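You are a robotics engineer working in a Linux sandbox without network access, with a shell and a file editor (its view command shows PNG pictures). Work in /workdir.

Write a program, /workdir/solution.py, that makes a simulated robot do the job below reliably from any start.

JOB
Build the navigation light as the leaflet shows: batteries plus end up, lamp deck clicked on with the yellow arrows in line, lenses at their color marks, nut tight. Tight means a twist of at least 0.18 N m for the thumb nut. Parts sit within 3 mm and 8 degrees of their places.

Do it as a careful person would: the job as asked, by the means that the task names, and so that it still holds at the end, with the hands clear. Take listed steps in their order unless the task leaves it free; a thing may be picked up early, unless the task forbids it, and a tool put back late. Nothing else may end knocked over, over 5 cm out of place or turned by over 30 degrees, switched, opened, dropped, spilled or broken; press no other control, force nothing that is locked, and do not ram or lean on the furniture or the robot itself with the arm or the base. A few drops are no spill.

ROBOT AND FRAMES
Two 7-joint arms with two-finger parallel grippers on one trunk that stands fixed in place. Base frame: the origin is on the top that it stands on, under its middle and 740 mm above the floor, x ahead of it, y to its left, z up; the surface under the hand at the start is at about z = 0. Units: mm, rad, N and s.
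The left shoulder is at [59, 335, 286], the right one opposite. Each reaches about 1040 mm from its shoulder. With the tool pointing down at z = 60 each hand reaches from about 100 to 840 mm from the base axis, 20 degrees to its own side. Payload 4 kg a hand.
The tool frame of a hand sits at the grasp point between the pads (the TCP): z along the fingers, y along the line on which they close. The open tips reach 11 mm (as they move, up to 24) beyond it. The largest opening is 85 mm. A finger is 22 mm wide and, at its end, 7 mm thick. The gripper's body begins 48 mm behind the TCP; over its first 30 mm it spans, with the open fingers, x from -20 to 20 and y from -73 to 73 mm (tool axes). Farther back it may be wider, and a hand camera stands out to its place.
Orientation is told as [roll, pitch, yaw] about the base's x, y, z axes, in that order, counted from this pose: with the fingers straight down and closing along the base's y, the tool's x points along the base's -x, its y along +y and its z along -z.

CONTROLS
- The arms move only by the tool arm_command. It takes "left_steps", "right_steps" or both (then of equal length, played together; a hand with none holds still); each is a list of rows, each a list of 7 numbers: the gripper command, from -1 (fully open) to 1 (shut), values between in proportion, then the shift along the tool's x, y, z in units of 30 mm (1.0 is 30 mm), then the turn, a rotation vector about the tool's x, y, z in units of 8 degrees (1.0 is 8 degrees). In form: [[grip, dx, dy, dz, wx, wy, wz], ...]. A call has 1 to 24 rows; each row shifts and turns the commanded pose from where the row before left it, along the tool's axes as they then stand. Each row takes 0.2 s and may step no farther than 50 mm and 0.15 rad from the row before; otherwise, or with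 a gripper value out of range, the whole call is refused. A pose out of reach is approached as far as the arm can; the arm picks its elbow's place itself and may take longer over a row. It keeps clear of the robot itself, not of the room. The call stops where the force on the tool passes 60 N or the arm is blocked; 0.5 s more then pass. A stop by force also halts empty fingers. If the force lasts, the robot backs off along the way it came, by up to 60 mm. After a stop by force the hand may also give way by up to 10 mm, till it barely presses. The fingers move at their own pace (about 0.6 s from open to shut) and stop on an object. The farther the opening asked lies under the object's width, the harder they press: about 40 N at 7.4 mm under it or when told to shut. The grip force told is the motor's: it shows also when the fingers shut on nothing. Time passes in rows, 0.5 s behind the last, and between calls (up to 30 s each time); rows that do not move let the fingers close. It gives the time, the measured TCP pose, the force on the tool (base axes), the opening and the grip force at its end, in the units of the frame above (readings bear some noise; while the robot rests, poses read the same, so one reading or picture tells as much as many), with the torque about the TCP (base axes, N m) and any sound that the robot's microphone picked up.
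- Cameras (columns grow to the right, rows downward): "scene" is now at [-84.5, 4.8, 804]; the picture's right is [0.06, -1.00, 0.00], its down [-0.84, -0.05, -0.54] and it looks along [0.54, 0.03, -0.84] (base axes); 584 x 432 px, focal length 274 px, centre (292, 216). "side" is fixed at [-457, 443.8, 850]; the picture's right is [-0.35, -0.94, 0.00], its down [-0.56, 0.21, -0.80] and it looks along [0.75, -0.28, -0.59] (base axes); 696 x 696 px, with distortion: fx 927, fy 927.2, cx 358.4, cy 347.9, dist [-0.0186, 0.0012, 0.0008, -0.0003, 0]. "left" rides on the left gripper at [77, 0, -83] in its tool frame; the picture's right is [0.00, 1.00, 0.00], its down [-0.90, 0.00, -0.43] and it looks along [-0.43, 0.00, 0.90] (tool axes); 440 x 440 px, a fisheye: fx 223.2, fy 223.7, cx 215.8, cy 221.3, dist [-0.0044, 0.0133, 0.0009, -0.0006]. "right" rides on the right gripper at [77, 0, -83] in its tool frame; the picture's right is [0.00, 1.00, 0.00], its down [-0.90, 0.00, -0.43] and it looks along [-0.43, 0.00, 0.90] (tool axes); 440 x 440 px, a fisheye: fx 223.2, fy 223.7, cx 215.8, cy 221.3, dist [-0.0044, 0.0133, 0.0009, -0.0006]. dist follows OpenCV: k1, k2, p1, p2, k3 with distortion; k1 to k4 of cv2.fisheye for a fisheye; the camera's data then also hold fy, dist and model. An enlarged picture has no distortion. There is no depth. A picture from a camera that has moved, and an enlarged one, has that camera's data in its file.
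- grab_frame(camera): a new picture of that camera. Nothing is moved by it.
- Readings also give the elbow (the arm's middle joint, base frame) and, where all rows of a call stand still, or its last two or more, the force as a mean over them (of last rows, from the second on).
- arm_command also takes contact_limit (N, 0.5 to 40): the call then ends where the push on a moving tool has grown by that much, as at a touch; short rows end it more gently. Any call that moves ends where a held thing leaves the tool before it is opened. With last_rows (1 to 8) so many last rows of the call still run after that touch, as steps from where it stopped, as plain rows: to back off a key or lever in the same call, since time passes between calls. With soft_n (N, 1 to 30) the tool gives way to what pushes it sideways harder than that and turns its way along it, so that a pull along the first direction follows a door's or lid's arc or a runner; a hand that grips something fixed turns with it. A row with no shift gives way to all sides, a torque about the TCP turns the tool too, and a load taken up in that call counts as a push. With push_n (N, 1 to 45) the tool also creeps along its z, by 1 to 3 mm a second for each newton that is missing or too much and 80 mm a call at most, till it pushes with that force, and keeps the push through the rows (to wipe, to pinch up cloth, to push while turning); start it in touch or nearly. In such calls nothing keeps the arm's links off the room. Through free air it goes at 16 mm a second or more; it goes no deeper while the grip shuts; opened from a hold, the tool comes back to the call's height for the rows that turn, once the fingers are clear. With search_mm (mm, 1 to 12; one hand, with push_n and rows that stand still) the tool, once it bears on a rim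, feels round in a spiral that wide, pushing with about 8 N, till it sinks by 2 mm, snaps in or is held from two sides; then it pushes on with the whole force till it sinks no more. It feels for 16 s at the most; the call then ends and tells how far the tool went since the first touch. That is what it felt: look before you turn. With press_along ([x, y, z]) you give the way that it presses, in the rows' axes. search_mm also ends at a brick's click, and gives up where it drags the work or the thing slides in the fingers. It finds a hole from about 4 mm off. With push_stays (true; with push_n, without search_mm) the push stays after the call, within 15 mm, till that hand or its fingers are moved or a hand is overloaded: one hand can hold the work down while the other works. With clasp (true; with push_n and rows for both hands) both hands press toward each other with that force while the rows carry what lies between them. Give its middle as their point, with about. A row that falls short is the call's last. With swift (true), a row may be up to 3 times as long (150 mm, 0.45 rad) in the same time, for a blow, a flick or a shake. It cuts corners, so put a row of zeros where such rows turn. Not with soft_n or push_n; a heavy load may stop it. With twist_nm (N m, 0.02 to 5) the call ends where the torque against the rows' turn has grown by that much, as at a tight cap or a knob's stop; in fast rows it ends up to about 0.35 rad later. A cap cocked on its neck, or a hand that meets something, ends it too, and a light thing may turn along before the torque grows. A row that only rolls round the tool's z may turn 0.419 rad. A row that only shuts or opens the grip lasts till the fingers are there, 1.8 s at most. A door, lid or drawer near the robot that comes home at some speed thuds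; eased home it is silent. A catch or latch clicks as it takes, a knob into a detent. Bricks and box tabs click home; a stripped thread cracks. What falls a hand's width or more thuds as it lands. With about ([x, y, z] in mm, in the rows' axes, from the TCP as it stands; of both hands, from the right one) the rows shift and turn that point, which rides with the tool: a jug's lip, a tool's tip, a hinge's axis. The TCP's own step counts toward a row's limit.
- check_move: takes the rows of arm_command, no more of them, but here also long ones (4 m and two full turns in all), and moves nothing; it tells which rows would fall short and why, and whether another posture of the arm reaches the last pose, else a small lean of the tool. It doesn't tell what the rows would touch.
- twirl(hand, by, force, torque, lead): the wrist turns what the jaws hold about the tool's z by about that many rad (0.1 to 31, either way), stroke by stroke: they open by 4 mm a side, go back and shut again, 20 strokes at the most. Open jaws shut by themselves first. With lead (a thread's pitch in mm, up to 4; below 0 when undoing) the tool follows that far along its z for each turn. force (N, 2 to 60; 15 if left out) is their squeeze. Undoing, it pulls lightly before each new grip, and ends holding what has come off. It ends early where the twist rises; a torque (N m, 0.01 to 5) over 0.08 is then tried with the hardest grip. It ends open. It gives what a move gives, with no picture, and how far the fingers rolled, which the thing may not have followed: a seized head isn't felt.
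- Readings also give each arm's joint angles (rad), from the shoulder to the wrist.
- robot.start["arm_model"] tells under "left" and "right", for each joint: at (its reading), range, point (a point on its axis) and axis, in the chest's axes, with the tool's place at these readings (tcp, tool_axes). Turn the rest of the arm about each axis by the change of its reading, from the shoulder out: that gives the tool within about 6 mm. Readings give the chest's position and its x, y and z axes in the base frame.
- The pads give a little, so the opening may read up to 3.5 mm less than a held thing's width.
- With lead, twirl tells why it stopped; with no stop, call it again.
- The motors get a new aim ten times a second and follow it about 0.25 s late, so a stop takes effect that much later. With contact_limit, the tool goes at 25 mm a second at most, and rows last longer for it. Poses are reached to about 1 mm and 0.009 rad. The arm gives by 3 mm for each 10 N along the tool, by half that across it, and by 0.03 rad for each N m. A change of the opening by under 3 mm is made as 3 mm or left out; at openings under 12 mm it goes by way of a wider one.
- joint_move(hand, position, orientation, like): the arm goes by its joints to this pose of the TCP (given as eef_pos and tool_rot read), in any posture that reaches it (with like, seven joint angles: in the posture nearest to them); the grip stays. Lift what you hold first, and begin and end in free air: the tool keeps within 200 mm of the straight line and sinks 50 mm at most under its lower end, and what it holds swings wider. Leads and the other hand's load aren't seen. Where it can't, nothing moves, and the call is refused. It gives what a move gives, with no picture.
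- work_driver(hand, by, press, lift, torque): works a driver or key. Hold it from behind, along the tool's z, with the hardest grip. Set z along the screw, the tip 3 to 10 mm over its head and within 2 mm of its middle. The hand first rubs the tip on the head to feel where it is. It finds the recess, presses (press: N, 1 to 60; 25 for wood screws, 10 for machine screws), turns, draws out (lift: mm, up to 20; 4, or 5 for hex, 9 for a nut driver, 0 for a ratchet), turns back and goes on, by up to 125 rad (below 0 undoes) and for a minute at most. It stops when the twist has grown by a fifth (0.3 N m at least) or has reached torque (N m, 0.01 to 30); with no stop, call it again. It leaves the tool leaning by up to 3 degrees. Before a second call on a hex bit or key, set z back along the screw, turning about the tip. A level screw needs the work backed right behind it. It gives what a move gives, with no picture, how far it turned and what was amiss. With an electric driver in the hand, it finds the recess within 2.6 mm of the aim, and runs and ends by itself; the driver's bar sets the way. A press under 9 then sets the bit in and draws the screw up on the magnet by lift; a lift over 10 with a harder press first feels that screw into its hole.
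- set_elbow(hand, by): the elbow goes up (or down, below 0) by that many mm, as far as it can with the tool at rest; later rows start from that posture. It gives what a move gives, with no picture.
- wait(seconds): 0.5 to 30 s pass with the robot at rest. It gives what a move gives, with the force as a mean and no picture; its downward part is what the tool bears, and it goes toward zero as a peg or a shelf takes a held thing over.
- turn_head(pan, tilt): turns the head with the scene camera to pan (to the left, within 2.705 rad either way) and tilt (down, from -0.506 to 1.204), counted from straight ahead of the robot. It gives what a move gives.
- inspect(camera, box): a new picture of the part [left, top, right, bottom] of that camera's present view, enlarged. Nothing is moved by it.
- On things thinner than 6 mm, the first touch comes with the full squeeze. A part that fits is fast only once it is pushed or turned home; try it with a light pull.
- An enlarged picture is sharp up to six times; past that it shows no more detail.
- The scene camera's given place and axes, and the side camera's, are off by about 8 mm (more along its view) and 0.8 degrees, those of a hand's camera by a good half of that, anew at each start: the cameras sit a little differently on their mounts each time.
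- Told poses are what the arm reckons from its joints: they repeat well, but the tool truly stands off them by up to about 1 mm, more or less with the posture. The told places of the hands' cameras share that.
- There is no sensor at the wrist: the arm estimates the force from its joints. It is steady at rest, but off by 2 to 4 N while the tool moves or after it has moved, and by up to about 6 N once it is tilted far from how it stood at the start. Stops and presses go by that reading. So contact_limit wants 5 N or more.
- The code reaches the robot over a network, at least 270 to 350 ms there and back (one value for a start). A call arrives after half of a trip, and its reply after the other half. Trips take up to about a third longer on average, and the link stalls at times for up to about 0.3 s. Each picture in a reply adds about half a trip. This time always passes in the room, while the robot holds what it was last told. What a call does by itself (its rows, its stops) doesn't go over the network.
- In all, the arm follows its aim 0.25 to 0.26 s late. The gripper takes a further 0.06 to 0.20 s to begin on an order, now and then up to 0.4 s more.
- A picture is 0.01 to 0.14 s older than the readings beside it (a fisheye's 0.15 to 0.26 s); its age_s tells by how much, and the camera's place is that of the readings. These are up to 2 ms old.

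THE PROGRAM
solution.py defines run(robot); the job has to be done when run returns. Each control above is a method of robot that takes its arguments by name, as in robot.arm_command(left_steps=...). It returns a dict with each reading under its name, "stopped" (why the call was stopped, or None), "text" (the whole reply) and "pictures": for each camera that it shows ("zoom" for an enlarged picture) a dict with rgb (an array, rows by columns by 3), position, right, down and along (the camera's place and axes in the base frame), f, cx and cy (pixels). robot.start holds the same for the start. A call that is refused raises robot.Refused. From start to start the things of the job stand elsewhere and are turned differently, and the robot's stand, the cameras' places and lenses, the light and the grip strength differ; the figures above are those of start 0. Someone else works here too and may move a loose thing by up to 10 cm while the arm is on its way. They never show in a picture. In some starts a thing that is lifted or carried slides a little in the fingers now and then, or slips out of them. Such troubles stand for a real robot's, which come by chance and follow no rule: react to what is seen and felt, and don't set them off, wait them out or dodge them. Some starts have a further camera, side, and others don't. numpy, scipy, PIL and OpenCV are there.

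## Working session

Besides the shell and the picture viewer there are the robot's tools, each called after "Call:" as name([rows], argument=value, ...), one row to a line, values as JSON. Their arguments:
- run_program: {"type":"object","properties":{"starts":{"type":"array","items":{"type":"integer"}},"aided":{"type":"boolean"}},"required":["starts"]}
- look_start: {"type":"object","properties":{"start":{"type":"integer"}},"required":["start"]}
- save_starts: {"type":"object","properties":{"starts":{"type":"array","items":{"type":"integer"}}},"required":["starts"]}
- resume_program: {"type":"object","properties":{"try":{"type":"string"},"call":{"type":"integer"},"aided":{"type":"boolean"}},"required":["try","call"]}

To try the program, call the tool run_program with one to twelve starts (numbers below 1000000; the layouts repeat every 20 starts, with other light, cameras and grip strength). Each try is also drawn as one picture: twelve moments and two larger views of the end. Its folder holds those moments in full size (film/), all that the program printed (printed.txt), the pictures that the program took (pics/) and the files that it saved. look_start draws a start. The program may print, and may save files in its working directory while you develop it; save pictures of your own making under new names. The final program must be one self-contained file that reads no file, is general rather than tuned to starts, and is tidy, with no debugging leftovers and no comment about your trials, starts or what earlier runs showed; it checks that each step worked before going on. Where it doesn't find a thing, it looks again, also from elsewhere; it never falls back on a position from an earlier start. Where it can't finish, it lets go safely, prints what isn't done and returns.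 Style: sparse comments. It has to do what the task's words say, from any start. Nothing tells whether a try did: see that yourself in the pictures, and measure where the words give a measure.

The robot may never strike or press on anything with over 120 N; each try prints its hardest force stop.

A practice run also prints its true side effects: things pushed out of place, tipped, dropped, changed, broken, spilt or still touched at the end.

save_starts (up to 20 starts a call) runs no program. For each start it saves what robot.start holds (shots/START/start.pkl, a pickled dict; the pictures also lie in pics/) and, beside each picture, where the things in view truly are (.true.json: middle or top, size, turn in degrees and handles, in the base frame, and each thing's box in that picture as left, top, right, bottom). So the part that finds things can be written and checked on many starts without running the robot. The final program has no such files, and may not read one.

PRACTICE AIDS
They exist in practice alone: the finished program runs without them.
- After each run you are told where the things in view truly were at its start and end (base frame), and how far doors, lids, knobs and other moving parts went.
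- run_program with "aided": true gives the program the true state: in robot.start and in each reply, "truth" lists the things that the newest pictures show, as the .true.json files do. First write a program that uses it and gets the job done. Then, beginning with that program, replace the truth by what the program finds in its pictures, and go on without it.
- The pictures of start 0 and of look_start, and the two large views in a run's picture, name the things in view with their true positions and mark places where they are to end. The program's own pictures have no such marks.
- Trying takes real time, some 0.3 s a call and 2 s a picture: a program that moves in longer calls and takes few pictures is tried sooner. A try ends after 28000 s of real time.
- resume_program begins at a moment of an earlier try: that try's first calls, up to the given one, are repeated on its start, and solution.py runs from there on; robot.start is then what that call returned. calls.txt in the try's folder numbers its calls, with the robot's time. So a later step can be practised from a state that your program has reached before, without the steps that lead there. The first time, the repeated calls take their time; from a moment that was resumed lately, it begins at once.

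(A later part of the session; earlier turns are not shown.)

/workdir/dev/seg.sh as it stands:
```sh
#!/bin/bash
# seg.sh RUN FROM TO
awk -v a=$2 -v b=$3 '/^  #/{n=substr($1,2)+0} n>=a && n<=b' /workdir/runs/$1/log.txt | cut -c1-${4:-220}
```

```bash
cd /workdir/dev; ./sum.py 038; grep -h "^calibrated\|^   cal\|^END" ../runs/038*/log.txt | cut -c1-230
```

```text
== 038_start25 END 1345.1 2351 214 Not built in: thumb nut. Why: the thumb nut is nowhere to be seen.

  #44 search thumb nut None
  #171 battery FEEL at 18.9
  #213 pick lamp deck left False cost 3.63 tool (174.8 -231.2 39.7|y-104.7 t29.7) goal (397.2 180.0 10.4|y0.0 t20.0)
  #255 pick lamp ring right True cost 2.56 tool (309.8 -378.3 31.0|y-100.0 t0.0) goal (209.9 -102.3 81.2|y-177.7 t0.0)
  #334 pick red lens right True cost 3.60 tool (118.3 47.6 50.3|y-130.5 t0.0) goal (211.0 -99.4 74.6|y-122.4 t0.0)
  #360 pick lid left True cost 2.60 tool (203.8 -368.7 32.3|y60.0 t0.0) goal (211.0 -99.2 107.8|y154.5 t0.0)
  #384 pick thumb nut left False cost 1.75 tool (227.8 -481.5 26.3|y80.0 t35.0) goal (355.0 180.0 0.0|y0.0 t0.0)
  #419 it has come off its thread and is still held heard: pop | fingers rolled: 1.257 | strokes: 2 | stopped: it has come off its thread
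  #419 heard: pop 
  #425 heard: pop
  #432 heard: pop
  #439 heard: pop
  #533 SETBACK the thumb nut does not get tight
  #534 search thumb nut [ 211.77 -107.02  131.5 ]
  #597 SETBACK the thumb nut is nowhere to be seen
  #597 search thumb nut [ 211.77 -107.02  131.5 ]
  #661 SETBACK the thumb nut is nowhere to be seen
  #661 GAVE UP the thumb nut is nowhere to be seen
  seal ['q0.96 z33.9 t9.6', 'q0.95 z24.7 t1.7', 'snap@-0.1'] 
  nut h6.0 h5.9 2.31(92,-37) 2.29(92,-160) 2.29(92,69) 2.3(92,-66) 2.29(92,171) 2.3(92,39) 2.3(92,-97) 2.3(92,140) 2.3(92,8) 2.3(92,-127) 2.3(92,109) 2.3(92,-20) 2.3(92,-151) 2.3(92,81) 2.3(92,-46) 2.3(91,-176) 
  conf .90 .86 .81 .81 .79 .45 .75 .64 .63 .87 
  low ['#534 thumb nut 0.29']
== 038_start46 END 877.3 1572 215 
  #150 pick lamp deck right False cost 2.19 tool (129.7 -179.3 30.8|y30.3 t60.5) goal (220.0 15.0 0.0|y0.0 t0.0)
  #192 pick lamp ring left True cost 3.51 tool (139.1 -248.7 31.0|y180.0 t0.0) goal (336.4 -116.8 81.2|y170.0 t0.0)
  #216 pick white lens left False cost 3.37 tool (98.2 243.1 30.0|y126.4 t45.0) goal (240.3 -16.7 0.0|y60.0 t0.0)
  #324 pick thumb nut right False cost 1.57 tool (236.3 -382.5 27.2|y180.0 t20.0) goal (280.0 0.0 0.0|y0.0 t0.0)
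  seal ['q1.01 z24.4 t0.7', 'snap@0.1'] 
  nut h6.0 h6.0 2.3(62,-74) 2.3(62,154) 2.29(62,25) 0.95(62,-27) 0.12(64,-26) 0.32(65,-29) 
  conf .91 .83 .80 .72 .74 .46 .74 .68 .55 .77 .79 
  low []
== 038_start48 END 993.5 1810 214 
  #167 pick lamp deck right False cost 2.71 tool (172.0 -206.8 37.4|y-113.6 t34.5) goal (235.0 210.0 0.0|y0.0 t0.0)
  #238 stopped (right hand): the held thing left the tool; the commanded pose is now the measured one heard: thud | stopped (right hand):
  #238 heard: thud 
  #238 SETBACK the white lens slipped out of the hand
  #238 search white lens [320.02  -3.74  90.5 ]
  #241 pick white lens right False cost 3.23 tool (454.1 -141.8 29.5|y-100.0 t45.0) goal (266.7 35.3 0.0|y150.0 t0.0)
  #334 stopped in row 4 (right hand): the held thing left the tool; the commanded pose is now the measured one 
  #334 SETBACK the red lens slipped out of the hand
  #334 search red lens [211.97 -67.74  20.19]
  #335 pick red lens right False cost 3.43 tool (196.8 -31.7 26.0|y-93.5 t45.0) goal (286.5 -45.0 0.0|y180.0 t0.0)
  #339 search red lens [196.05 -44.44   6.14]
  #341 pick red lens right False cost 3.59 tool (195.8 -31.6 26.0|y-92.4 t45.0) goal (254.3 -26.4 0.0|y-60.0 t0.0)
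  #399 lid FEEL at 19.5
  #402 pick thumb nut right False cost 0.96 tool (306.0 -365.3 27.2|y-140.0 t20.0) goal (280.0 -45.0 0.0|y0.0 t0.0)
  seal ['q0.76 z33.8 t4.3', 'q0.94 z36.4 t14.3', 'q1.06 z24.6 t0.7', 'snap@0.2'] 
  nut h6.1 h6.0 2.3(144,-35) 2.3(144,-168) 2.29(144,60) 1.09(145,12) 0.39(149,12) 0.82(152,2) 
  conf .94 .93 .88 .76 .80 .53 .83 .50 .68 .81 .79 
  low ['#339 red lens 0.42', '#345 red lens 0.38']
== 038_start55 END 135.1 185 214 Not built in: battery, battery, battery, battery, seal ring, lamp deck, lamp ring, white lens, green lens, red lens, lid, thumb nut. Why: no hand reaches the battery.

  #57 stopped in row 4 (right hand): the held thing left the tool; the commanded pose is now the measured one 
  #57 SETBACK the battery slipped out of the hand
  #57 search battery [210.55 -61.68  96.99]
  #58 SETBACK no hand reaches the battery
  #58 SETBACK no hand reaches the battery
  #58 SETBACK no hand reaches the battery
  #58 SETBACK no hand reaches the battery
  #58 SETBACK no hand reaches the battery
  #58 SETBACK no hand reaches the battery
  #58 SETBACK no hand reaches the battery
  #58 SETBACK no hand reaches the battery
  #58 SETBACK no hand reaches the battery
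  #58 GAVE UP no hand reaches the battery
  seal [] 
  nut  
  conf  
  low []
== 038_start57 END 848.8 1526 215 
  #155 pick lamp deck left False cost 7.32 tool (120.4 -27.2 37.1|y67.0 t39.2) goal (220.0 -165.0 0.0|y0.0 t0.0)
  seal ['q1.06 z24.2 t0.5', 'snap@-2.0'] 
  nut h5.6 h5.6 2.3(86,-110) 2.3(86,126) 2.29(86,-3) 2.29(86,-134) 1.34(86,148) 0.49(89,146) 0.12(91,145) 0.16(93,146) 
  conf .96 .88 .85 .68 .77 .43 .76 .56 .59 .80 .76 
  low []
== 038_start58 END 1042.2 1761 215 
  #34 search base [260.32 -49.65  22.25]
  #132 pick battery right False cost 1.88 tool (211.7 377.0 55.2|y-40.0 t18.0) goal (340.0 -15.0 0.0|y0.0 t0.0)
  #138 search battery [206.63 381.25  25.  ]
  #144 pick battery right False cost 1.09 tool (209.9 375.4 55.2|y-60.0 t18.0) goal (355.0 0.0 0.0|y0.0 t0.0)
  #165 search battery [206.57 381.19  25.  ]
  #169 pick battery right True cost 4.27 tool (207.9 359.3 59.0|y100.0 t0.0) goal (229.2 -149.8 18.0|y-120.3 t0.0)
  #218 pick lamp deck right False cost 5.41 tool (66.7 -142.0 39.7|y111.0 t29.7) goal (363.9 -45.4 10.4|y120.0 t20.0)
  seal ['q1.04 z25.5 t3.5', 'snap@0.0'] 
  nut h9.0 h9.0 0.42(117,-54) 0.19(120,-53) 0.38(122,-53) 
  conf .90 .93 .73 .91 .79 .45 .70 .48 .53 .74 .74 
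  low ['#138 battery 0.04', '#165 battery 0.00', '#370 base 0.56', '#416 base 0.57', '#423 base 0.56']
   cal [(0.73, '(214.4 -98.0 -0.0|y-177.6 t0.0)')]
   cal [(0.58, '(213.0 -96.7 -0.0|y-174.7 t0.0)')]
   cal [(0.58, '(208.0 -97.4 -0.0|y-175.5 t0.0)')]
   cal [(0.57, '(207.8 -106.4 -0.0|y-174.9 t0.0)')]
   cal [(0.61, '(211.2 -107.4 -0.0|y-176.6 t0.0)')]
calibrated left q0.83 (210.7 -101.7 -0.0|y-177.5 t0.0) [((0.1), (0.8)), ((0.24), (0.85)), ((0.07), (0.84)), ((0.14), (0.87)), ((0.12), (0.83))] [-1.47 -0.83 -9.23] [ 1.57 -7.65  9.04]
   cal [(0.89, '(211.1 -97.3 0.0|y-177.1 t0.0)')]
   cal [(0.7, '(211.0 -98.2 0.0|y-176.9 t0.0)')]
   cal [(0.74, '(212.2 -100.9 0.0|y-177.3 t0.0)')]
   cal [(0.82, '(213.3 -99.2 0.0|y-178.0 t0.0)')]
   cal [(0.78, '(210.7 -96.9 0.0|y-177.0 t0.0)')]
calibrated right q0.79 (211.9 -99.0 0.0|y-177.3 t0.0) [((0.24), (0.78)), ((0.26), (0.79)), ((0.18), (0.81)), ((0.11), (0.81)), ((0.14), (0.79))] [-1.56 -0.38  3.46] [-2.74  5.31  2.48]
END 1345.1 2351 214
   cal [(0.98, '(339.8 -105.2 -0.0|y168.9 t0.0)')]
   cal [(0.89, '(342.5 -107.5 -0.0|y169.0 t0.0)')]
   cal [(0.91, '(330.1 -110.5 -0.0|y168.3 t0.0)')]
   cal [(0.96, '(333.2 -121.5 -0.0|y169.7 t0.0)')]
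   cal [(0.92, '(340.4 -124.4 -0.0|y168.2 t0.0)')]
calibrated left q0.83 (337.6 -114.4 -0.0|y169.5 t0.0) [((0.09), (0.83)), ((0.35), (0.82)), ((0.16), (0.88)), ((0.08), (0.84)), ((0.14), (0.8))] [-4.06 -5.13 -5.05] [ 7.01  0.75 -5.83]
   cal [(0.87, '(336.1 -121.2 0.0|y170.1 t0.0)')]
   cal [(0.65, '(339.9 -114.1 0.0|y80.1 t0.0)')]
   cal [(0.58, '(340.6 -114.3 0.0|y169.7 t0.0)')]
   cal [(0.8, '(336.3 -112.3 0.0|y168.4 t0.0)')]
   cal [(0.81, '(333.3 -113.5 0.0|y169.4 t0.0)')]
calibrated right q0.82 (337.3 -116.3 0.0|y169.6 t0.0) [((0.12), (0.8)), ((0.18), (0.83)), ((0.14), (0.82)), ((0.1), (0.9)), ((0.13), (0.8))] [2.8  0.27 3.98] [3.55 6.22 5.93]
END 877.3 1572 215
   cal [(0.98, '(338.8 -183.1 -0.0|y-102.8 t0.0)')]
   cal [(0.82, '(338.6 -183.3 -0.0|y-10.0 t0.0)')]
   cal [(0.87, '(337.0 -181.9 -0.0|y-103.2 t0.0)')]
   cal [(1.03, '(336.2 -183.5 -0.0|y-103.3 t0.0)')]
   cal [(1.01, '(336.3 -185.2 -0.0|y-103.0 t0.0)')]
calibrated left q0.86 (337.5 -183.1 -0.0|y-103.2 t0.0) [((0.14), (0.82)), ((0.15), (0.83)), ((0.2), (0.85)), ((0.06), (0.95)), ((0.07), (0.86))] [ 0.58 -0.21 -2.32] [ 1.53 -1.42  3.38]
   cal [(0.94, '(336.8 -184.6 -0.0|y-102.0 t0.0)')]
   cal [(0.87, '(337.5 -185.4 -0.0|y74.2 t0.0)')]
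   cal [(0.74, '(339.9 -185.6 -0.0|y-101.9 t0.0)')]
   cal [(0.93, '(342.0 -183.1 -0.0|y-102.0 t0.0)')]
   cal [(0.95, '(339.3 -182.5 -0.0|y-102.2 t0.0)')]
calibrated right q0.83 (339.4 -183.7 -0.0|y-103.1 t0.0) [((0.09), (0.83)), ((0.37), (0.85)), ((0.25), (0.79)), ((0.03), (0.91)), ((0.1), (0.83))] [ 0.72  3.45 -1.02] [  2.82 -11.5    8.85]
END 993.5 1810 214
   cal [(0.61, '(265.5 -0.3 0.0|y179.7 t0.0)')]
   cal [(0.46, '(267.4 0.9 0.0|y10.3 t0.0)')]
   cal [(0.43, '(267.4 -7.8 -0.0|y-177.8 t0.0)')]
   cal [(0.55, '(272.8 -7.3 -0.0|y179.2 t0.0)')]
   cal [(0.58, '(275.6 0.1 0.0|y-176.1 t0.0)')]
calibrated left q0.86 (269.7 -3.3 0.0|y180.0 t0.0) [((0.04), (0.85)), ((0.3), (0.85)), ((0.11), (0.86)), ((0.02), (0.93)), ((0.07), (0.86))] [-5.17 -2.48  8.35] [3.25 0.3  1.75]
   cal [(0.74, '(267.0 -2.5 -0.0|y179.3 t0.0)')]
   cal [(0.62, '(269.9 -5.1 -0.0|y-179.0 t0.0)')]
   cal [(0.72, '(270.8 -1.0 -0.0|y178.3 t0.0)')]
   cal [(0.67, '(270.8 0.3 -0.0|y-179.6 t0.0)')]
   cal [(0.79, '(268.1 -1.7 -0.0|y179.0 t0.0)')]
calibrated right q0.83 (270.3 -2.2 -0.0|y179.9 t0.0) [((0.17), (0.8)), ((0.08), (0.84)), ((0.07), (0.81)), ((0.05), (0.91)), ((0.1), (0.83))] [ 1.65  2.2  -5.15] [-8.42  2.43  5.54]
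END 135.1 185 214
   cal [(0.88, '(314.4 -37.2 0.0|y-178.2 t0.0)')]
   cal [(0.58, '(310.9 -35.3 0.0|y-178.4 t0.0)')]
   cal [(0.63, '(322.7 -33.5 0.0|y-178.5 t0.0)')]
   cal [(0.72, '(317.5 -20.4 0.0|y179.9 t0.0)')]
   cal [(0.76, '(310.3 -19.1 0.0|y-177.6 t0.0)'), (0.76, '(310.4 -19.1 0.0|y-177.6 t0.0)')]
calibrated left q0.85 (314.1 -28.2 0.0|y-178.1 t0.0) [((0.03), (0.84)), ((0.25), (0.85)), ((0.2), (0.86)), ((0.11), (0.9)), ((0.1), (0.84))] [3.32 5.62 8.08] [7.19 9.88 3.25]
   cal [(0.84, '(318.0 -33.1 -0.0|y-179.0 t0.0)')]
   cal [(0.6, '(318.2 -28.0 -0.0|y-178.1 t0.0)')]
   cal [(0.7, '(313.4 -34.3 -0.0|y-179.8 t0.0)')]
   cal [(0.66, '(312.1 -32.2 -0.0|y-177.5 t0.0)')]
   cal [(0.76, '(315.2 -35.2 -0.0|y-179.4 t0.0)')]
calibrated right q0.79 (315.2 -29.6 -0.0|y-178.1 t0.0) [((0.2), (0.76)), ((0.09), (0.77)), ((0.08), (0.8)), ((0.06), (0.86)), ((0.24), (0.77))] [-1.57 -2.42 -6.43] [-3.53  5.19  0.12]
END 848.8 1526 215
   cal [(0.92, '(260.3 -49.7 0.0|y13.6 t0.0)')]
   cal []
   cal []
   cal []
   cal []
   cal []
   cal [(0.91, '(237.6 -142.5 0.0|y16.3 t0.0)')]
   cal [(0.92, '(236.9 -141.6 0.0|y16.3 t0.0)')]
   cal [(0.91, '(231.1 -145.2 0.0|y16.3 t0.0)')]
   cal [(0.95, '(234.1 -150.6 0.0|y16.2 t0.0)')]
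   cal [(0.89, '(238.0 -150.0 0.0|y16.4 t0.0)')]
calibrated left q0.66 (235.6 -146.2 0.0|y16.4 t0.0) [((0.08), (0.66)), ((0.15), (0.66)), ((0.08), (0.67)), ((0.09), (0.74)), ((0.07), (0.64))] [-4.43 -2.76 -1.  ] [1.73 6.29 1.4 ]
   cal [(0.67, '(236.0 -143.2 0.0|y16.9 t0.0)')]
   cal [(0.58, '(235.6 -144.5 0.0|y26.7 t0.0)')]
   cal [(0.5, '(235.6 -147.6 0.0|y17.8 t0.0)')]
   cal [(0.65, '(239.8 -147.3 0.0|y16.0 t0.0)')]
   cal [(0.63, '(238.0 -142.9 0.0|y17.3 t0.0)')]
calibrated right q0.73 (237.5 -145.8 0.0|y16.4 t0.0) [((0.08), (0.71)), ((0.05), (0.75)), ((0.02), (0.73)), ((0.02), (0.8)), ((0.08), (0.7))] [-1.3  -0.97  5.01] [-0.48 -6.42  2.84]
END 1042.2 1761 215
```

```bash
cd /workdir/dev; ./seg.sh 038_start55 36 70 230; cat ../runs/038_start55/printed.txt | tail -5
```

```text
  #36 [80.1] joint r  p[301.3, -41.5, 212.2] r[0.002, 0.003, -0.869] F[0.6, 0.8, -1.7] Tz0.02 w85.0/0.1  
   cal [(0.74, '(267.0 -2.5 -0.0|y179.3 t0.0)')]
  #38 [85.5] joint r  p[275.9, 2.7, 92.6] r[0.0, 0.003, 0.52] F[-0.8, 1.3, -0.7] Tz0.06 w85.0/0.1  
   cal [(0.62, '(269.9 -5.1 -0.0|y-179.0 t0.0)')]
  #40 [96.0] joint r  p[213.6, -47.7, 82.8] r[-0.002, 0.002, -2.445] F[-0.6, 0.5, -1.5] Tz-0.05 w85.0/0.0  
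   cal [(0.72, '(270.8 -1.0 -0.0|y178.3 t0.0)')]
  #42 [98.5] joint r  p[249.8, -12.7, 132.3] r[-0.003, 0.003, -2.616] F[-2.4, -0.7, -1.6] Tz-0.03 w85.0/0.1  
   cal [(0.67, '(270.8 0.3 -0.0|y-179.6 t0.0)')]
  #44 [103.4] joint r  p[244.9, -130.2, 172.7] r[0.0, 0.002, -1.751] F[-0.5, 1.1, -2.8] Tz0.02 w85.0/0.1  
   cal [(0.79, '(268.1 -1.7 -0.0|y179.0 t0.0)')]
calibrated right q0.83 (270.3 -2.2 -0.0|y179.9 t0.0) [((0.17), (0.8)), ((0.08), (0.84)), ((0.07), (0.81)), ((0.05), (0.91)), ((0.1), (0.83))] [ 1.65  2.2  -5.15] [-8.42  2.43  5.54]
   measure base 0.98 (270.3 -2.2 0.0|y179.7 t0.0) was (270.3 -2.2 -0.0|y179.9 t0.0) TRUE d[ 0.3 -0.2  0.2] y90.0 t0
STATE 46 0
pick battery right True cost 0.26 tool (236.8 69.5 59.0|y-60.0 t0.0) goal (260.5 -11.9 18.0|y-135.3 t0.0)
  #47 [107.7] joint r  p[236.3, 69.6, 143.6] r[-0.001, 0.002, -1.049] F[-2.3, 0.9, -1.0] Tz0.13 w85.0/0.1  
  #48 [109.1] arm_c r  p[236.7, 69.6, 144.0] r[-0.003, 0.0, -1.047] F[-1.1, 0.7, -1.2] Tz0.12 w31.5/0.0  
   measure battery 0.85 (235.7 75.2 -0.0|y-0.0 t0.0) was (233.8 74.7 -0.0|y-0.0 t0.0) TRUE d[-1.2 -0.3 -0. ] y92.0 t0
  #50 [111.0] arm_c r  p[239.4, 69.8, 91.2] r[-0.003, 0.0, -1.047] F[-0.9, 1.5, 0.0] Tz0.31 w31.5/0.1  
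  #51 [113.2] arm_c r {'contact_limit': 9} p[238.4, 70.0, 59.0] r[-0.003, 0.0, -1.047] F[0.3, 1.8, -1.9] Tz0.34 w31.5/0.0  
  #52 [114.5] arm_c r  p[238.2, 69.9, 58.9] r[0.003, -0.004, -1.047] F[0.7, 2.4, -1.8] Tz0.19 w14.0/42.8  
  #53 [116.1] arm_c r  p[238.1, 69.5, 132.1] r[0.003, -0.004, -1.047] F[-0.5, 1.0, -1.3] Tz-0.15 w14.0/42.6  
  #54 [120.7] joint r  p[205.9, -66.1, 130.9] r[0.002, 0.0, -2.358] F[-1.6, 1.7, -1.4] Tz0.1 w14.0/42.3  
   measure base 0.94 (270.7 -2.0 0.0|y179.9 t0.0) was (270.3 -2.2 0.0|y179.7 t0.0) TRUE d[ 0.3 -0.2  0.3] y90.0 t0
   grip battery q0.93 [0.5 0.2 0.0|0.1 -0.1 0.0] TRUE d[ 0.1 -0.9  0. ] y16.0 t1
   grip battery q0.94 [0.6 0.3 -0.1|0.2 -0.3 0.1] 
  #57 [123.5] arm_c r  p[257.1, -16.3, 130.6] r[0.007, -0.012, -2.363] F[0.1, 0.2, -2.4] Tz0.21 w0.0/34.3 STOP:stopped in row 4 (right hand): the held thing left the tool; the commanded pose is now the measured one 
SETBACK the battery slipped out of the hand
search battery [210.55 -61.68  96.99]
  #58 [125.8] joint r  p[219.1, -56.8, 250.5] r[0.0, 0.0, -2.618] F[-0.7, 1.4, -0.3] Tz-0.14 w0.0/34.3  
   seen battery 0.62 (218.4 -52.9 6.9|y37.6 t90.0) was None
   measure battery 0.87 (218.6 -53.0 6.9|y43.5 t90.0) was (218.4 -52.9 6.9|y37.6 t90.0) TRUE d[ 0.8  0.4 -0.1] y-45.0 t90
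SETBACK no hand reaches the battery
SETBACK no hand reaches the battery
SETBACK no hand reaches the battery
SETBACK no hand reaches the battery
SETBACK no hand reaches the battery
SETBACK no hand reaches the battery
SETBACK no hand reaches the battery
SETBACK no hand reaches the battery
SETBACK no hand reaches the battery
GAVE UP no hand reaches the battery
  #61 [135.1] joint r  p[510.8, -329.0, 643.2] r[-0.459, 0.669, 2.466] F[0.4, 1.8, -3.1] Tz-0.31 w0.0/34.2  
END 135.1 185 214
Not built in: battery, battery, battery, battery, seal ring, lamp deck, lamp ring, white lens, green lens, red lens, lid, thumb nut. Why: no hand reaches the battery.
```

```bash
cd /workdir/dev; ./seg.sh 038_start25 355 445 250
```

```text
  #355 [661.3] arm_c r {'push_n': 10} p[206.1, -125.0, 123.8] r[0.0, -0.002, 2.939] F[0.2, -2.4, 10.7] Tz0.15 w5.5/45.2  
   red lens height -0.7 off [ 0.03 -0.94]
  #356 [663.6] arm_c r  p[206.0, -125.1, 123.7] r[0.0, -0.003, 2.939] F[0.4, -0.8, -0.2] Tz0.02 w12.7/0.1  
  #357 [664.9] arm_c r  p[206.5, -123.2, 121.7] r[-0.002, -0.003, 2.939] F[-0.7, -4.8, 2.6] Tz-0.15 w12.7/0.0  
  #358 [666.8] arm_c r  p[206.2, -121.9, 140.2] r[0.0, -0.003, 2.939] F[0.8, -1.4, -1.3] Tz-0.15 w12.7/0.0  
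  #359 [668.1] arm_c r  p[206.2, -122.0, 140.0] r[0.0, -0.003, 2.939] F[0.8, -1.4, -1.2] Tz-0.15 w0.0/37.7  
  #360 [669.5] arm_c r  p[206.8, -122.1, 185.6] r[-0.002, -0.002, 2.939] F[0.9, -1.2, 0.0] Tz-0.16 w0.0/37.2  
   measure base 0.63 (211.0 -99.2 -0.0|y154.5 t0.0) was (210.9 -99.4 -0.0|y-178.4 t0.0) TRUE d[ 0.9  0.6 46.2] y92.0 t0
   confirm red lens q0.63 (-0.2 0.6 -0.3|y-0.6 t0.3) TRUE d[-6.   7.5  0.3] y-124.0 t0
STATE 362 10
pick lid left True cost 2.60 tool (203.8 -368.7 32.3|y60.0 t0.0) goal (211.0 -99.2 107.8|y154.5 t0.0)
  #363 [678.7] joint r  p[510.8, -329.4, 643.9] r[-0.742, 0.297, 1.883] F[1.4, -0.4, -2.0] Tz0.1 w0.0/37.9  
  #364 [681.9] joint l  p[492.1, -84.2, 497.8] r[-0.035, 0.391, 2.387] F[1.1, 1.1, -1.4] Tz0.04 w15.6/0.2  
  #365 [685.1] joint l  p[203.2, -368.7, 117.5] r[0.0, 0.0, 1.049] F[0.9, 2.9, -1.1] Tz0.12 w15.6/0.1  
  #366 [686.6] arm_c l  p[203.9, -368.6, 117.5] r[0.002, 0.002, 1.05] F[0.3, 2.7, -1.0] Tz0.12 w40.3/0.2  
   measure lid 0.91 (202.4 -372.0 -0.0|y0.0 t0.0) was (203.8 -368.7 -0.0|y-0.0 t0.0) TRUE d[0.8 1.3 0.2] y157.0 t0
  #368 [688.8] arm_c l  p[203.2, -372.2, 64.2] r[0.002, 0.002, 1.05] F[0.6, 1.4, 0.1] Tz0.03 w40.3/0.0  
  #369 [691.1] arm_c l {'contact_limit': 9} p[202.2, -371.3, 31.3] r[0.002, 0.0, 1.05] F[-0.2, 0.4, -1.8] Tz0.05 w40.3/0.0  
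  #370 [692.5] arm_c l  p[202.3, -371.9, 32.1] r[0.002, 0.0, 1.042] F[0.4, 1.0, -1.8] Tz0.12 w21.6/46.2  
  #371 [694.2] arm_c l  p[202.3, -371.5, 104.0] r[0.004, 0.0, 1.042] F[0.0, 1.0, -1.7] Tz0.04 w21.6/46.7  
  #372 [698.7] joint l  p[285.8, -79.9, 190.2] r[0.0, 0.0, 0.253] F[-0.7, -0.4, -1.4] Tz0.03 w21.6/47.0  
   measure base 0.68 (209.3 -102.2 -0.0|y-178.2 t0.0) was (211.0 -99.2 -0.0|y154.5 t0.0) TRUE d[ 1.   0.8 46.2] y92.0 t0
  #374 [703.2] joint l  p[281.5, -74.3, 189.9] r[0.002, 0.002, 0.374] F[-1.1, 1.2, -1.3] Tz0.12 w21.6/46.3  
   measure base 0.71 (209.6 -102.1 -0.0|y-178.3 t0.0) was (209.3 -102.2 -0.0|y-178.2 t0.0) TRUE d[-0.7 -2.2 46.2] y92.0 t0
   grip lid q0.80 [-0.9 -1.5 -0.0|0.0 0.0 -0.0] TRUE d[-1.6 -1.3  0. ] y119.0 t0
   grip lid q0.81 [-0.9 -1.5 -0.1|0.0 0.1 -0.0] 
   grip lid q0.38 [3.3 -0.9 11.9|180.0 -0.9 0.1] 
  #377 [708.7] arm_c l  p[207.9, -100.3, 189.5] r[0.002, 0.0, 0.372] F[0.6, 1.8, -2.7] Tz0.12 w21.6/46.3  
  #378 [710.2] arm_c l {'contact_limit': 9} p[207.9, -100.8, 177.7] r[0.002, 0.002, 0.374] F[-0.2, 0.6, -2.7] Tz0.13 w21.6/46.7  
  #379 [711.3] arm_c l  p[208.0, -100.8, 178.1] r[0.002, 0.002, 0.374] F[-0.2, 0.6, -2.7] Tz0.12 w21.6/46.6  
  #380 [712.6] arm_c l {'contact_limit': 9} p[208.0, -100.9, 172.1] r[0.002, 0.002, 0.374] F[-0.4, -0.4, -1.1] Tz0.09 w21.6/46.3  
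  #381 [715.3] arm_c l {'contact_limit': 7} p[208.0, -100.8, 139.6] r[0.002, 0.0, 0.374] F[-0.3, 0.8, 0.0] Tz0.07 w21.6/47.2  
   lid height -0.3 off [-0.25  0.25]
  #382 [716.9] arm_c l {'push_n': 10} p[208.1, -100.9, 139.6] r[0.002, 0.0, 0.374] F[-1.4, 3.5, 10.9] Tz0.09 w21.6/46.9  
   lid height -0.3 off [-0.15  0.15]
  #383 [718.8] arm_c l  p[208.0, -100.6, 139.5] r[0.002, 0.0, 0.372] F[-0.5, 0.7, -2.0] Tz0.04 w35.5/0.2  
  #384 [720.6] arm_c l  p[208.2, -100.6, 199.5] r[0.0, 0.0, 0.372] F[0.2, 0.9, -0.3] Tz0.01 w35.5/0.0  
   measure base 0.81 (209.3 -101.9 -0.0|y-177.8 t0.0) was (209.6 -102.1 -0.0|y-178.3 t0.0) TRUE d[-0.4 -2.1 46.2] y92.0 t0
   confirm lid q0.87 (0.2 -0.2 -0.4|y-0.0 t0.1) TRUE d[ 0.1 -2.8 -0.4] y119.0 t0
STATE 386 11
pick thumb nut left False cost 1.75 tool (227.8 -481.5 26.3|y80.0 t35.0) goal (355.0 180.0 0.0|y0.0 t0.0)
  #387 [726.6] joint l  p[236.2, -433.7, 95.8] r[0.005, 0.609, 1.402] F[-0.4, 0.6, -1.0] Tz0.07 w35.5/0.1  
  #388 [728.0] arm_c l  p[236.1, -433.6, 95.8] r[0.005, 0.609, 1.4] F[-0.4, 0.7, -1.1] Tz0.09 w43.7/0.1  
   measure thumb nut 0.87 (225.0 -493.7 0.0|y0.0 t0.0) was (226.1 -491.4 0.0|y-0.0 t0.0) TRUE d[ 1.1 -0.4 -0.5] y-144.0 t0
  #390 [730.4] arm_c l  p[230.3, -465.7, 52.7] r[-0.007, 0.614, 1.393] F[1.5, 0.4, -0.8] Tz-0.03 w43.7/0.0  
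  #391 [732.6] arm_c l {'contact_limit': 9} p[226.9, -484.0, 26.1] r[-0.007, 0.614, 1.393] F[-1.3, 1.8, -2.8] Tz0.36 w43.7/0.1  
  #392 [734.6] arm_c l  p[227.0, -483.9, 26.5] r[-0.007, 0.614, 1.393] F[0.0, 2.6, -0.7] Tz0.2 w25.2/47.0  
  #393 [736.2] arm_c l  p[227.1, -483.2, 98.8] r[-0.007, 0.613, 1.391] F[0.0, 2.3, -2.6] Tz0.12 w25.2/47.1  
  #394 [741.8] joint l  p[412.9, 48.9, 643.4] r[-0.783, -0.119, 0.777] F[0.0, 0.1, -0.9] Tz0.23 w25.2/46.9  
  #395 [746.2] joint l  p[362.6, 186.5, 98.4] r[-0.011, 0.614, 0.695] F[-0.4, 1.8, -2.9] Tz0.12 w25.2/46.9  
   grip thumb nut q0.65 [1.2 -1.3 -0.0|-0.0 -0.0 0.0] TRUE d[ 1.   0.  -3.6] y175.0 t1
   grip thumb nut q0.73 [2.7 -1.5 -2.0|0.0 -0.9 0.1] 
   grip thumb nut q0.30 [-3.7 -0.6 7.0|-147.1 -0.1 -103.7] 
  #397 [748.6] arm_c l  p[362.1, 188.0, 40.0] r[-0.009, 0.614, 0.695] F[-1.0, 2.5, -2.0] Tz0.41 w25.2/47.0  
  #398 [750.7] arm_c l {'contact_limit': 6} p[361.9, 188.0, 25.8] r[-0.007, 0.614, 0.695] F[0.3, 2.2, 0.1] Tz0.06 w25.2/46.5  
  #399 [752.0] arm_c l  p[362.1, 188.1, 25.6] r[-0.007, 0.614, 0.695] F[-0.2, 2.0, -0.7] Tz0.09 w39.1/0.0  
  #400 [753.9] arm_c l  p[389.2, 210.9, 74.6] r[-0.009, 0.613, 0.695] F[-0.6, 2.1, -2.1] Tz0.14 w39.1/0.0  
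pick thumb nut left True cost 0.32 tool (355.0 180.0 29.5|y0.1 t0.0) goal (209.3 -101.9 124.0|y-177.8 t0.0)
  #401 [756.5] joint l  p[355.1, 179.5, 114.6] r[0.0, 0.0, 0.0] F[1.1, 1.8, -1.8] Tz-0.02 w39.1/0.0  
  #402 [757.7] arm_c l  p[355.3, 179.7, 114.3] r[0.0, 0.002, 0.002] F[1.1, 1.8, -1.8] Tz-0.02 w43.9/0.1  
   measure thumb nut 0.71 (354.4 179.3 0.0|y40.1 t0.0) was (355.0 180.0 0.0|y40.1 t0.0) TRUE d[ 1.  -2.  -0.5] y175.0 t0
  #404 [760.1] arm_c l  p[354.2, 179.9, 61.5] r[0.0, 0.002, 0.003] F[-1.1, 0.9, 0.2] Tz0.02 w43.9/0.1  
  #405 [762.4] arm_c l {'contact_limit': 9} p[354.5, 179.0, 28.7] r[0.0, 0.002, 0.002] F[-0.5, 0.6, -1.4] Tz0.02 w43.9/0.1  
  #406 [764.4] arm_c l  p[354.6, 179.0, 28.9] r[0.0, 0.0, 0.002] F[-0.7, 0.6, -1.2] Tz0.05 w25.9/46.6  
  #407 [766.1] arm_c l  p[354.4, 178.9, 101.6] r[-0.002, 0.0, 0.002] F[-0.2, 1.0, -1.2] Tz0.02 w25.9/46.8  
  #408 [769.1] joint l  p[268.3, -99.9, 186.6] r[0.004, 0.0, 0.04] F[-0.1, 2.3, -2.5] Tz0.07 w25.7/47.1  
   measure base 0.96 (208.9 -101.8 -0.0|y-177.5 t0.0) was (209.3 -101.9 -0.0|y-177.8 t0.0) TRUE d[-0.7 -1.9 46.2] y92.0 t0
   grip thumb nut q0.93 [-0.9 -1.3 -0.1|-0.0 -0.1 -0.0] TRUE d[-0.8 -0.8 -0.8] y172.0 t1
   grip thumb nut q0.94 [-0.2 -1.3 -1.0|-0.0 -0.4 -0.1] 
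   grip thumb nut q0.48 [-2.9 -0.9 6.7|180.0 -0.1 -0.1] 
  #411 [773.1] arm_c l  p[208.3, -99.9, 186.9] r[-0.007, -0.002, 0.04] F[-0.6, 1.5, -2.7] Tz0.07 w25.7/46.4  
  #412 [774.6] arm_c l {'contact_limit': 9} p[208.6, -100.4, 174.8] r[-0.005, 0.0, 0.042] F[-0.1, 0.6, -1.8] Tz-0.01 w25.7/46.5  
  #413 [775.6] arm_c l  p[208.6, -100.3, 175.1] r[-0.007, 0.0, 0.042] F[-0.1, 0.6, -1.7] Tz-0.01 w25.7/47.2  
  #414 [776.9] arm_c l {'contact_limit': 9} p[208.7, -99.9, 169.6] r[-0.005, 0.0, 0.042] F[-0.1, 1.8, -1.6] Tz0.12 w25.7/46.8  
  #415 [778.0] arm_c l  p[208.3, -101.0, 174.4] r[-0.007, 0.0, 0.042] F[0.3, 1.5, -1.1] Tz0.2 w25.7/47.2  
  #416 [779.2] arm_c l {'contact_limit': 9} p[208.2, -100.4, 168.4] r[-0.005, 0.0, 0.042] F[-0.4, 0.2, -2.9] Tz0.14 w25.7/46.8  
  #417 [781.1] arm_c l {'contact_limit': 7} p[209.2, -100.1, 158.8] r[-0.009, -0.002, 0.042] F[2.8, 0.0, -1.6] Tz0.15 w25.7/46.9 STOP:stopped in row 5 (left hand): the force on the tool changed by as much as was asked; the commanded pose now li 
   thumb nut height 6.0 off [1.13 0.13]
  #418 [782.9] arm_c l {'push_n': 10} p[209.2, -100.2, 158.7] r[-0.009, -0.003, 0.043] F[2.3, 3.2, 9.8] Tz0.16 w25.7/46.8  
   thumb nut height 5.9 off [1.16 0.03]
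  #419 [788.5] twirl l {'by': np.float64(10.33758952787125), 'lead': 1.0, 'force': 15, 'torque': 0.25} p[208.3, -100.4, 158.5] r[0.003, -0.005, -1.208] F[-0.7, 1.8, -1.9] Tz0.13 w25.2/46.9 STOP:it has come off its thread and is still held heard: pop 
  #420 [789.8] arm_c l  p[208.4, -100.5, 158.3] r[0.002, -0.003, -1.209] F[-0.8, 1.3, -2.3] Tz0.14 w38.4/0.1  heard: snap
  #421 [794.3] arm_c l  p[208.7, -101.1, 158.0] r[0.009, 0.007, 3.043] F[-0.5, 1.9, 0.2] Tz0.01 w38.4/0.1  
   measure base 0.88 (209.4 -102.0 -0.0|y-177.7 t0.0) was (208.9 -101.8 -0.0|y-177.5 t0.0) TRUE d[-1.1 -1.8 46.2] y92.0 t0
  #423 [797.0] arm_c l  p[210.3, -102.4, 153.6] r[0.002, 0.005, 2.945] F[2.0, 0.3, -2.8] Tz0.03 w38.4/0.0  
  #424 [798.4] arm_c l  p[210.4, -101.9, 153.8] r[0.0, 0.005, 2.946] F[2.9, 3.6, -2.1] Tz0.07 w25.2/46.9  
  #425 [800.1] arm_c l {'push_n': 16} p[211.0, -102.2, 153.1] r[0.002, 0.007, 2.948] F[-0.5, 7.4, 16.2] Tz0.19 w25.2/47.0  heard: pop
  #426 [805.6] arm_c l {'push_n': 16, 'twist_nm': 0.38} p[208.6, -102.9, 151.9] r[-0.002, 0.005, 0.642] F[-3.0, 4.6, 16.0] Tz0.12 w25.2/46.4  
   stroke 2.31 [('base', [210.0, -100.0, 22.0], 92.0), (' nut', [210.0, -101.0, 137.0], -37.0)]
  #427 [807.3] arm_c l  p[208.2, -103.1, 151.8] r[0.0, 0.004, 0.642] F[-0.4, 1.1, -1.1] Tz0.18 w38.9/0.1  heard: snap
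  #428 [810.8] arm_c l  p[209.5, -102.3, 143.3] r[0.001, 0.002, -2.714] F[-0.1, 0.7, -1.2] Tz0.0 w38.9/0.1  
   measure base 0.86 (209.3 -102.7 -0.0|y-178.4 t0.0) was (209.4 -102.0 -0.0|y-177.7 t0.0) TRUE d[-0.6 -2.  46.2] y92.0 t0
  #430 [814.0] arm_c l  p[209.6, -103.0, 153.5] r[0.003, 0.001, -2.814] F[0.3, 0.7, -1.3] Tz0.02 w38.9/0.1  
  #431 [815.4] arm_c l  p[209.4, -102.6, 152.9] r[0.002, 0.002, -2.82] F[-0.2, 3.4, -1.6] Tz0.06 w25.7/46.9  
  #432 [817.1] arm_c l {'push_n': 16} p[210.1, -103.3, 152.5] r[0.002, -0.002, -2.82] F[-2.8, 6.0, 15.8] Tz0.05 w25.7/47.1  heard: pop
  #433 [823.0] arm_c l {'push_n': 16, 'twist_nm': 0.38} p[210.3, -103.3, 150.0] r[0.003, 0.005, 1.173] F[-2.4, 5.3, 16.9] Tz0.07 w25.2/47.2  
   stroke 2.29 [('base', [210.0, -100.0, 22.0], 92.0), (' nut', [210.0, -102.0, 137.0], -160.0)]
  #434 [824.7] arm_c l  p[210.4, -103.3, 150.1] r[0.003, 0.005, 1.173] F[0.1, 0.7, -0.9] Tz0.02 w38.9/0.3  heard: snap
  #435 [827.6] arm_c l  p[209.4, -102.9, 141.7] r[0.001, 0.0, -2.702] F[1.0, 0.7, -1.6] Tz0.16 w38.9/0.0  
   measure base 0.92 (209.9 -103.6 -0.0|y179.8 t0.0) was (209.3 -102.7 -0.0|y-178.4 t0.0) TRUE d[-0.7 -2.7 46.2] y92.0 t0
  #437 [830.9] arm_c l  p[209.9, -103.6, 153.7] r[0.0, 0.0, -2.808] F[0.8, 0.0, -1.3] Tz0.05 w38.9/0.0  
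  #438 [832.4] arm_c l  p[209.9, -103.1, 153.4] r[-0.001, 0.0, -2.807] F[-0.1, 2.6, -0.9] Tz0.1 w25.9/46.4  
  #439 [834.1] arm_c l {'push_n': 16} p[210.2, -103.3, 153.2] r[0.0, -0.002, -2.807] F[-3.3, 7.3, 16.8] Tz0.12 w25.9/46.6  heard: pop
  #440 [839.5] arm_c l {'push_n': 16, 'twist_nm': 0.38} p[210.7, -102.9, 152.6] r[0.003, 0.007, 1.182] F[-2.2, 7.1, 17.0] Tz0.03 w25.9/46.6  
   stroke 2.29 [('base', [210.0, -101.0, 22.0], 92.0), (' nut', [211.0, -103.0, 136.0], 69.0)]
  #441 [841.4] arm_c l  p[210.8, -102.9, 152.7] r[0.003, 0.003, 1.18] F[0.3, 1.8, -1.5] Tz0.05 w38.4/0.0  
  #442 [844.3] arm_c l  p[210.0, -103.7, 143.6] r[-0.002, -0.002, -2.709] F[1.4, 1.7, -1.8] Tz0.08 w38.4/0.1  
   measure base 0.98 (210.4 -103.9 0.0|y179.1 t0.0) was (209.9 -103.6 -0.0|y179.8 t0.0) TRUE d[-0.1 -2.6 46.2] y92.0 t0
  #444 [847.6] arm_c l  p[210.7, -103.5, 154.1] r[0.0, -0.002, -2.812] F[1.6, 3.4, -1.9] Tz-0.13 w38.4/0.0  
  #445 [849.1] arm_c l  p[210.6, -103.3, 153.9] r[-0.002, -0.002, -2.81] F[1.2, 4.4, -2.4] Tz-0.13 w25.7/46.9  
```

```bash
cd /workdir; ls runs/038_start25/ | grep -v "^v\|^o" | head -40; ls runs/038_start25/o4[0-4]* runs/038_start25/o53*; grep -n "deck" runs/038_start25/log.txt | cut -c1-200 | tail -22
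```

```text
calls.txt
film
film.png
log.txt
pics
printed.txt
solution.py
state_075.pkl
state_097.pkl
state_119.pkl
state_147.pkl
state_176.pkl
state_215.pkl
state_257.pkl
state_283.pkl
state_309.pkl
state_336.pkl
state_362.pkl
state_386.pkl
runs/038_start25/o403_left_measure.jpg
runs/038_start25/o409_left_measure.jpg
runs/038_start25/o410_left_grip.jpg
runs/038_start25/o422_left_measure.jpg
runs/038_start25/o429_left_measure.jpg
runs/038_start25/o436_left_measure.jpg
runs/038_start25/o443_left_measure.jpg
runs/038_start25/o535_left_measure.jpg
runs/038_start25/o537_left_stock.jpg
18:   seen lamp deck 0.52 (159.0 -249.5 30.4|y66.7 t88.5) was None
58:   seen lamp deck 0.54 (161.7 -253.8 30.4|y66.8 t88.5) was (161.6 -253.8 30.4|y66.7 t88.5)
232:pick lamp deck left False cost 3.63 tool (174.8 -231.2 39.7|y-104.7 t29.7) goal (397.2 180.0 10.4|y0.0 t20.0)
235:   measure lamp deck 0.67 (160.2 -256.3 30.4|y65.9 t88.5) was (161.7 -253.8 30.4|y66.8 t88.5) TRUE d[ 0.2 -0.  -0.2] y164.0 t89
242:   grip lamp deck q0.54 [0.4 0.6 -0.1|-0.0 0.3 -0.2] TRUE d[-1.7 -1.3 -1.5] y-172.0 t21
243:   grip lamp deck q0.60 [0.6 0.7 -1.1|0.0 -0.5 -0.3] 
248:pick lamp deck left True cost 1.12 tool (394.8 179.3 74.8|y-120.0 t0.0) goal (209.4 -102.3 32.0|y-178.0 t0.0)
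252:   measure lamp deck 0.86 (398.9 176.2 -0.0|y-103.7 t0.0) was (394.8 179.3 0.0|y0.0 t0.0) TRUE d[-3.2  1.3  0. ] y166.0 t0
253:pick lamp deck left True cost 0.97 tool (398.9 176.2 74.8|y-143.7 t0.0) goal (209.4 -102.3 32.0|y-178.0 t0.0)
255:   measure lamp deck 0.91 (399.0 175.8 -0.0|y-103.3 t0.0) was (398.9 176.2 -0.0|y-103.7 t0.0) TRUE d[ 0.9 -1.8 -0. ] y166.0 t0
262:   grip lamp deck q0.73 [1.9 0.6 0.0|0.1 -0.1 -0.0] TRUE d[-1.8 -1.  -0.3] y92.0 t0
263:   grip lamp deck q0.71 [2.0 0.6 -0.0|0.2 -0.2 -1.1] 
273:   lamp deck height 1.4 off [ 0.01 -0.28]
275:   lamp deck height 1.3 off [ 0.31 -0.28]
277:   lamp deck height -0.1 ['heard: snap']
281:   confirm lamp deck q0.79 (0.5 -0.4 -0.4|y-0.2 t0.3) TRUE d[-0.3 -2.  -0.4] y92.0 t0
```

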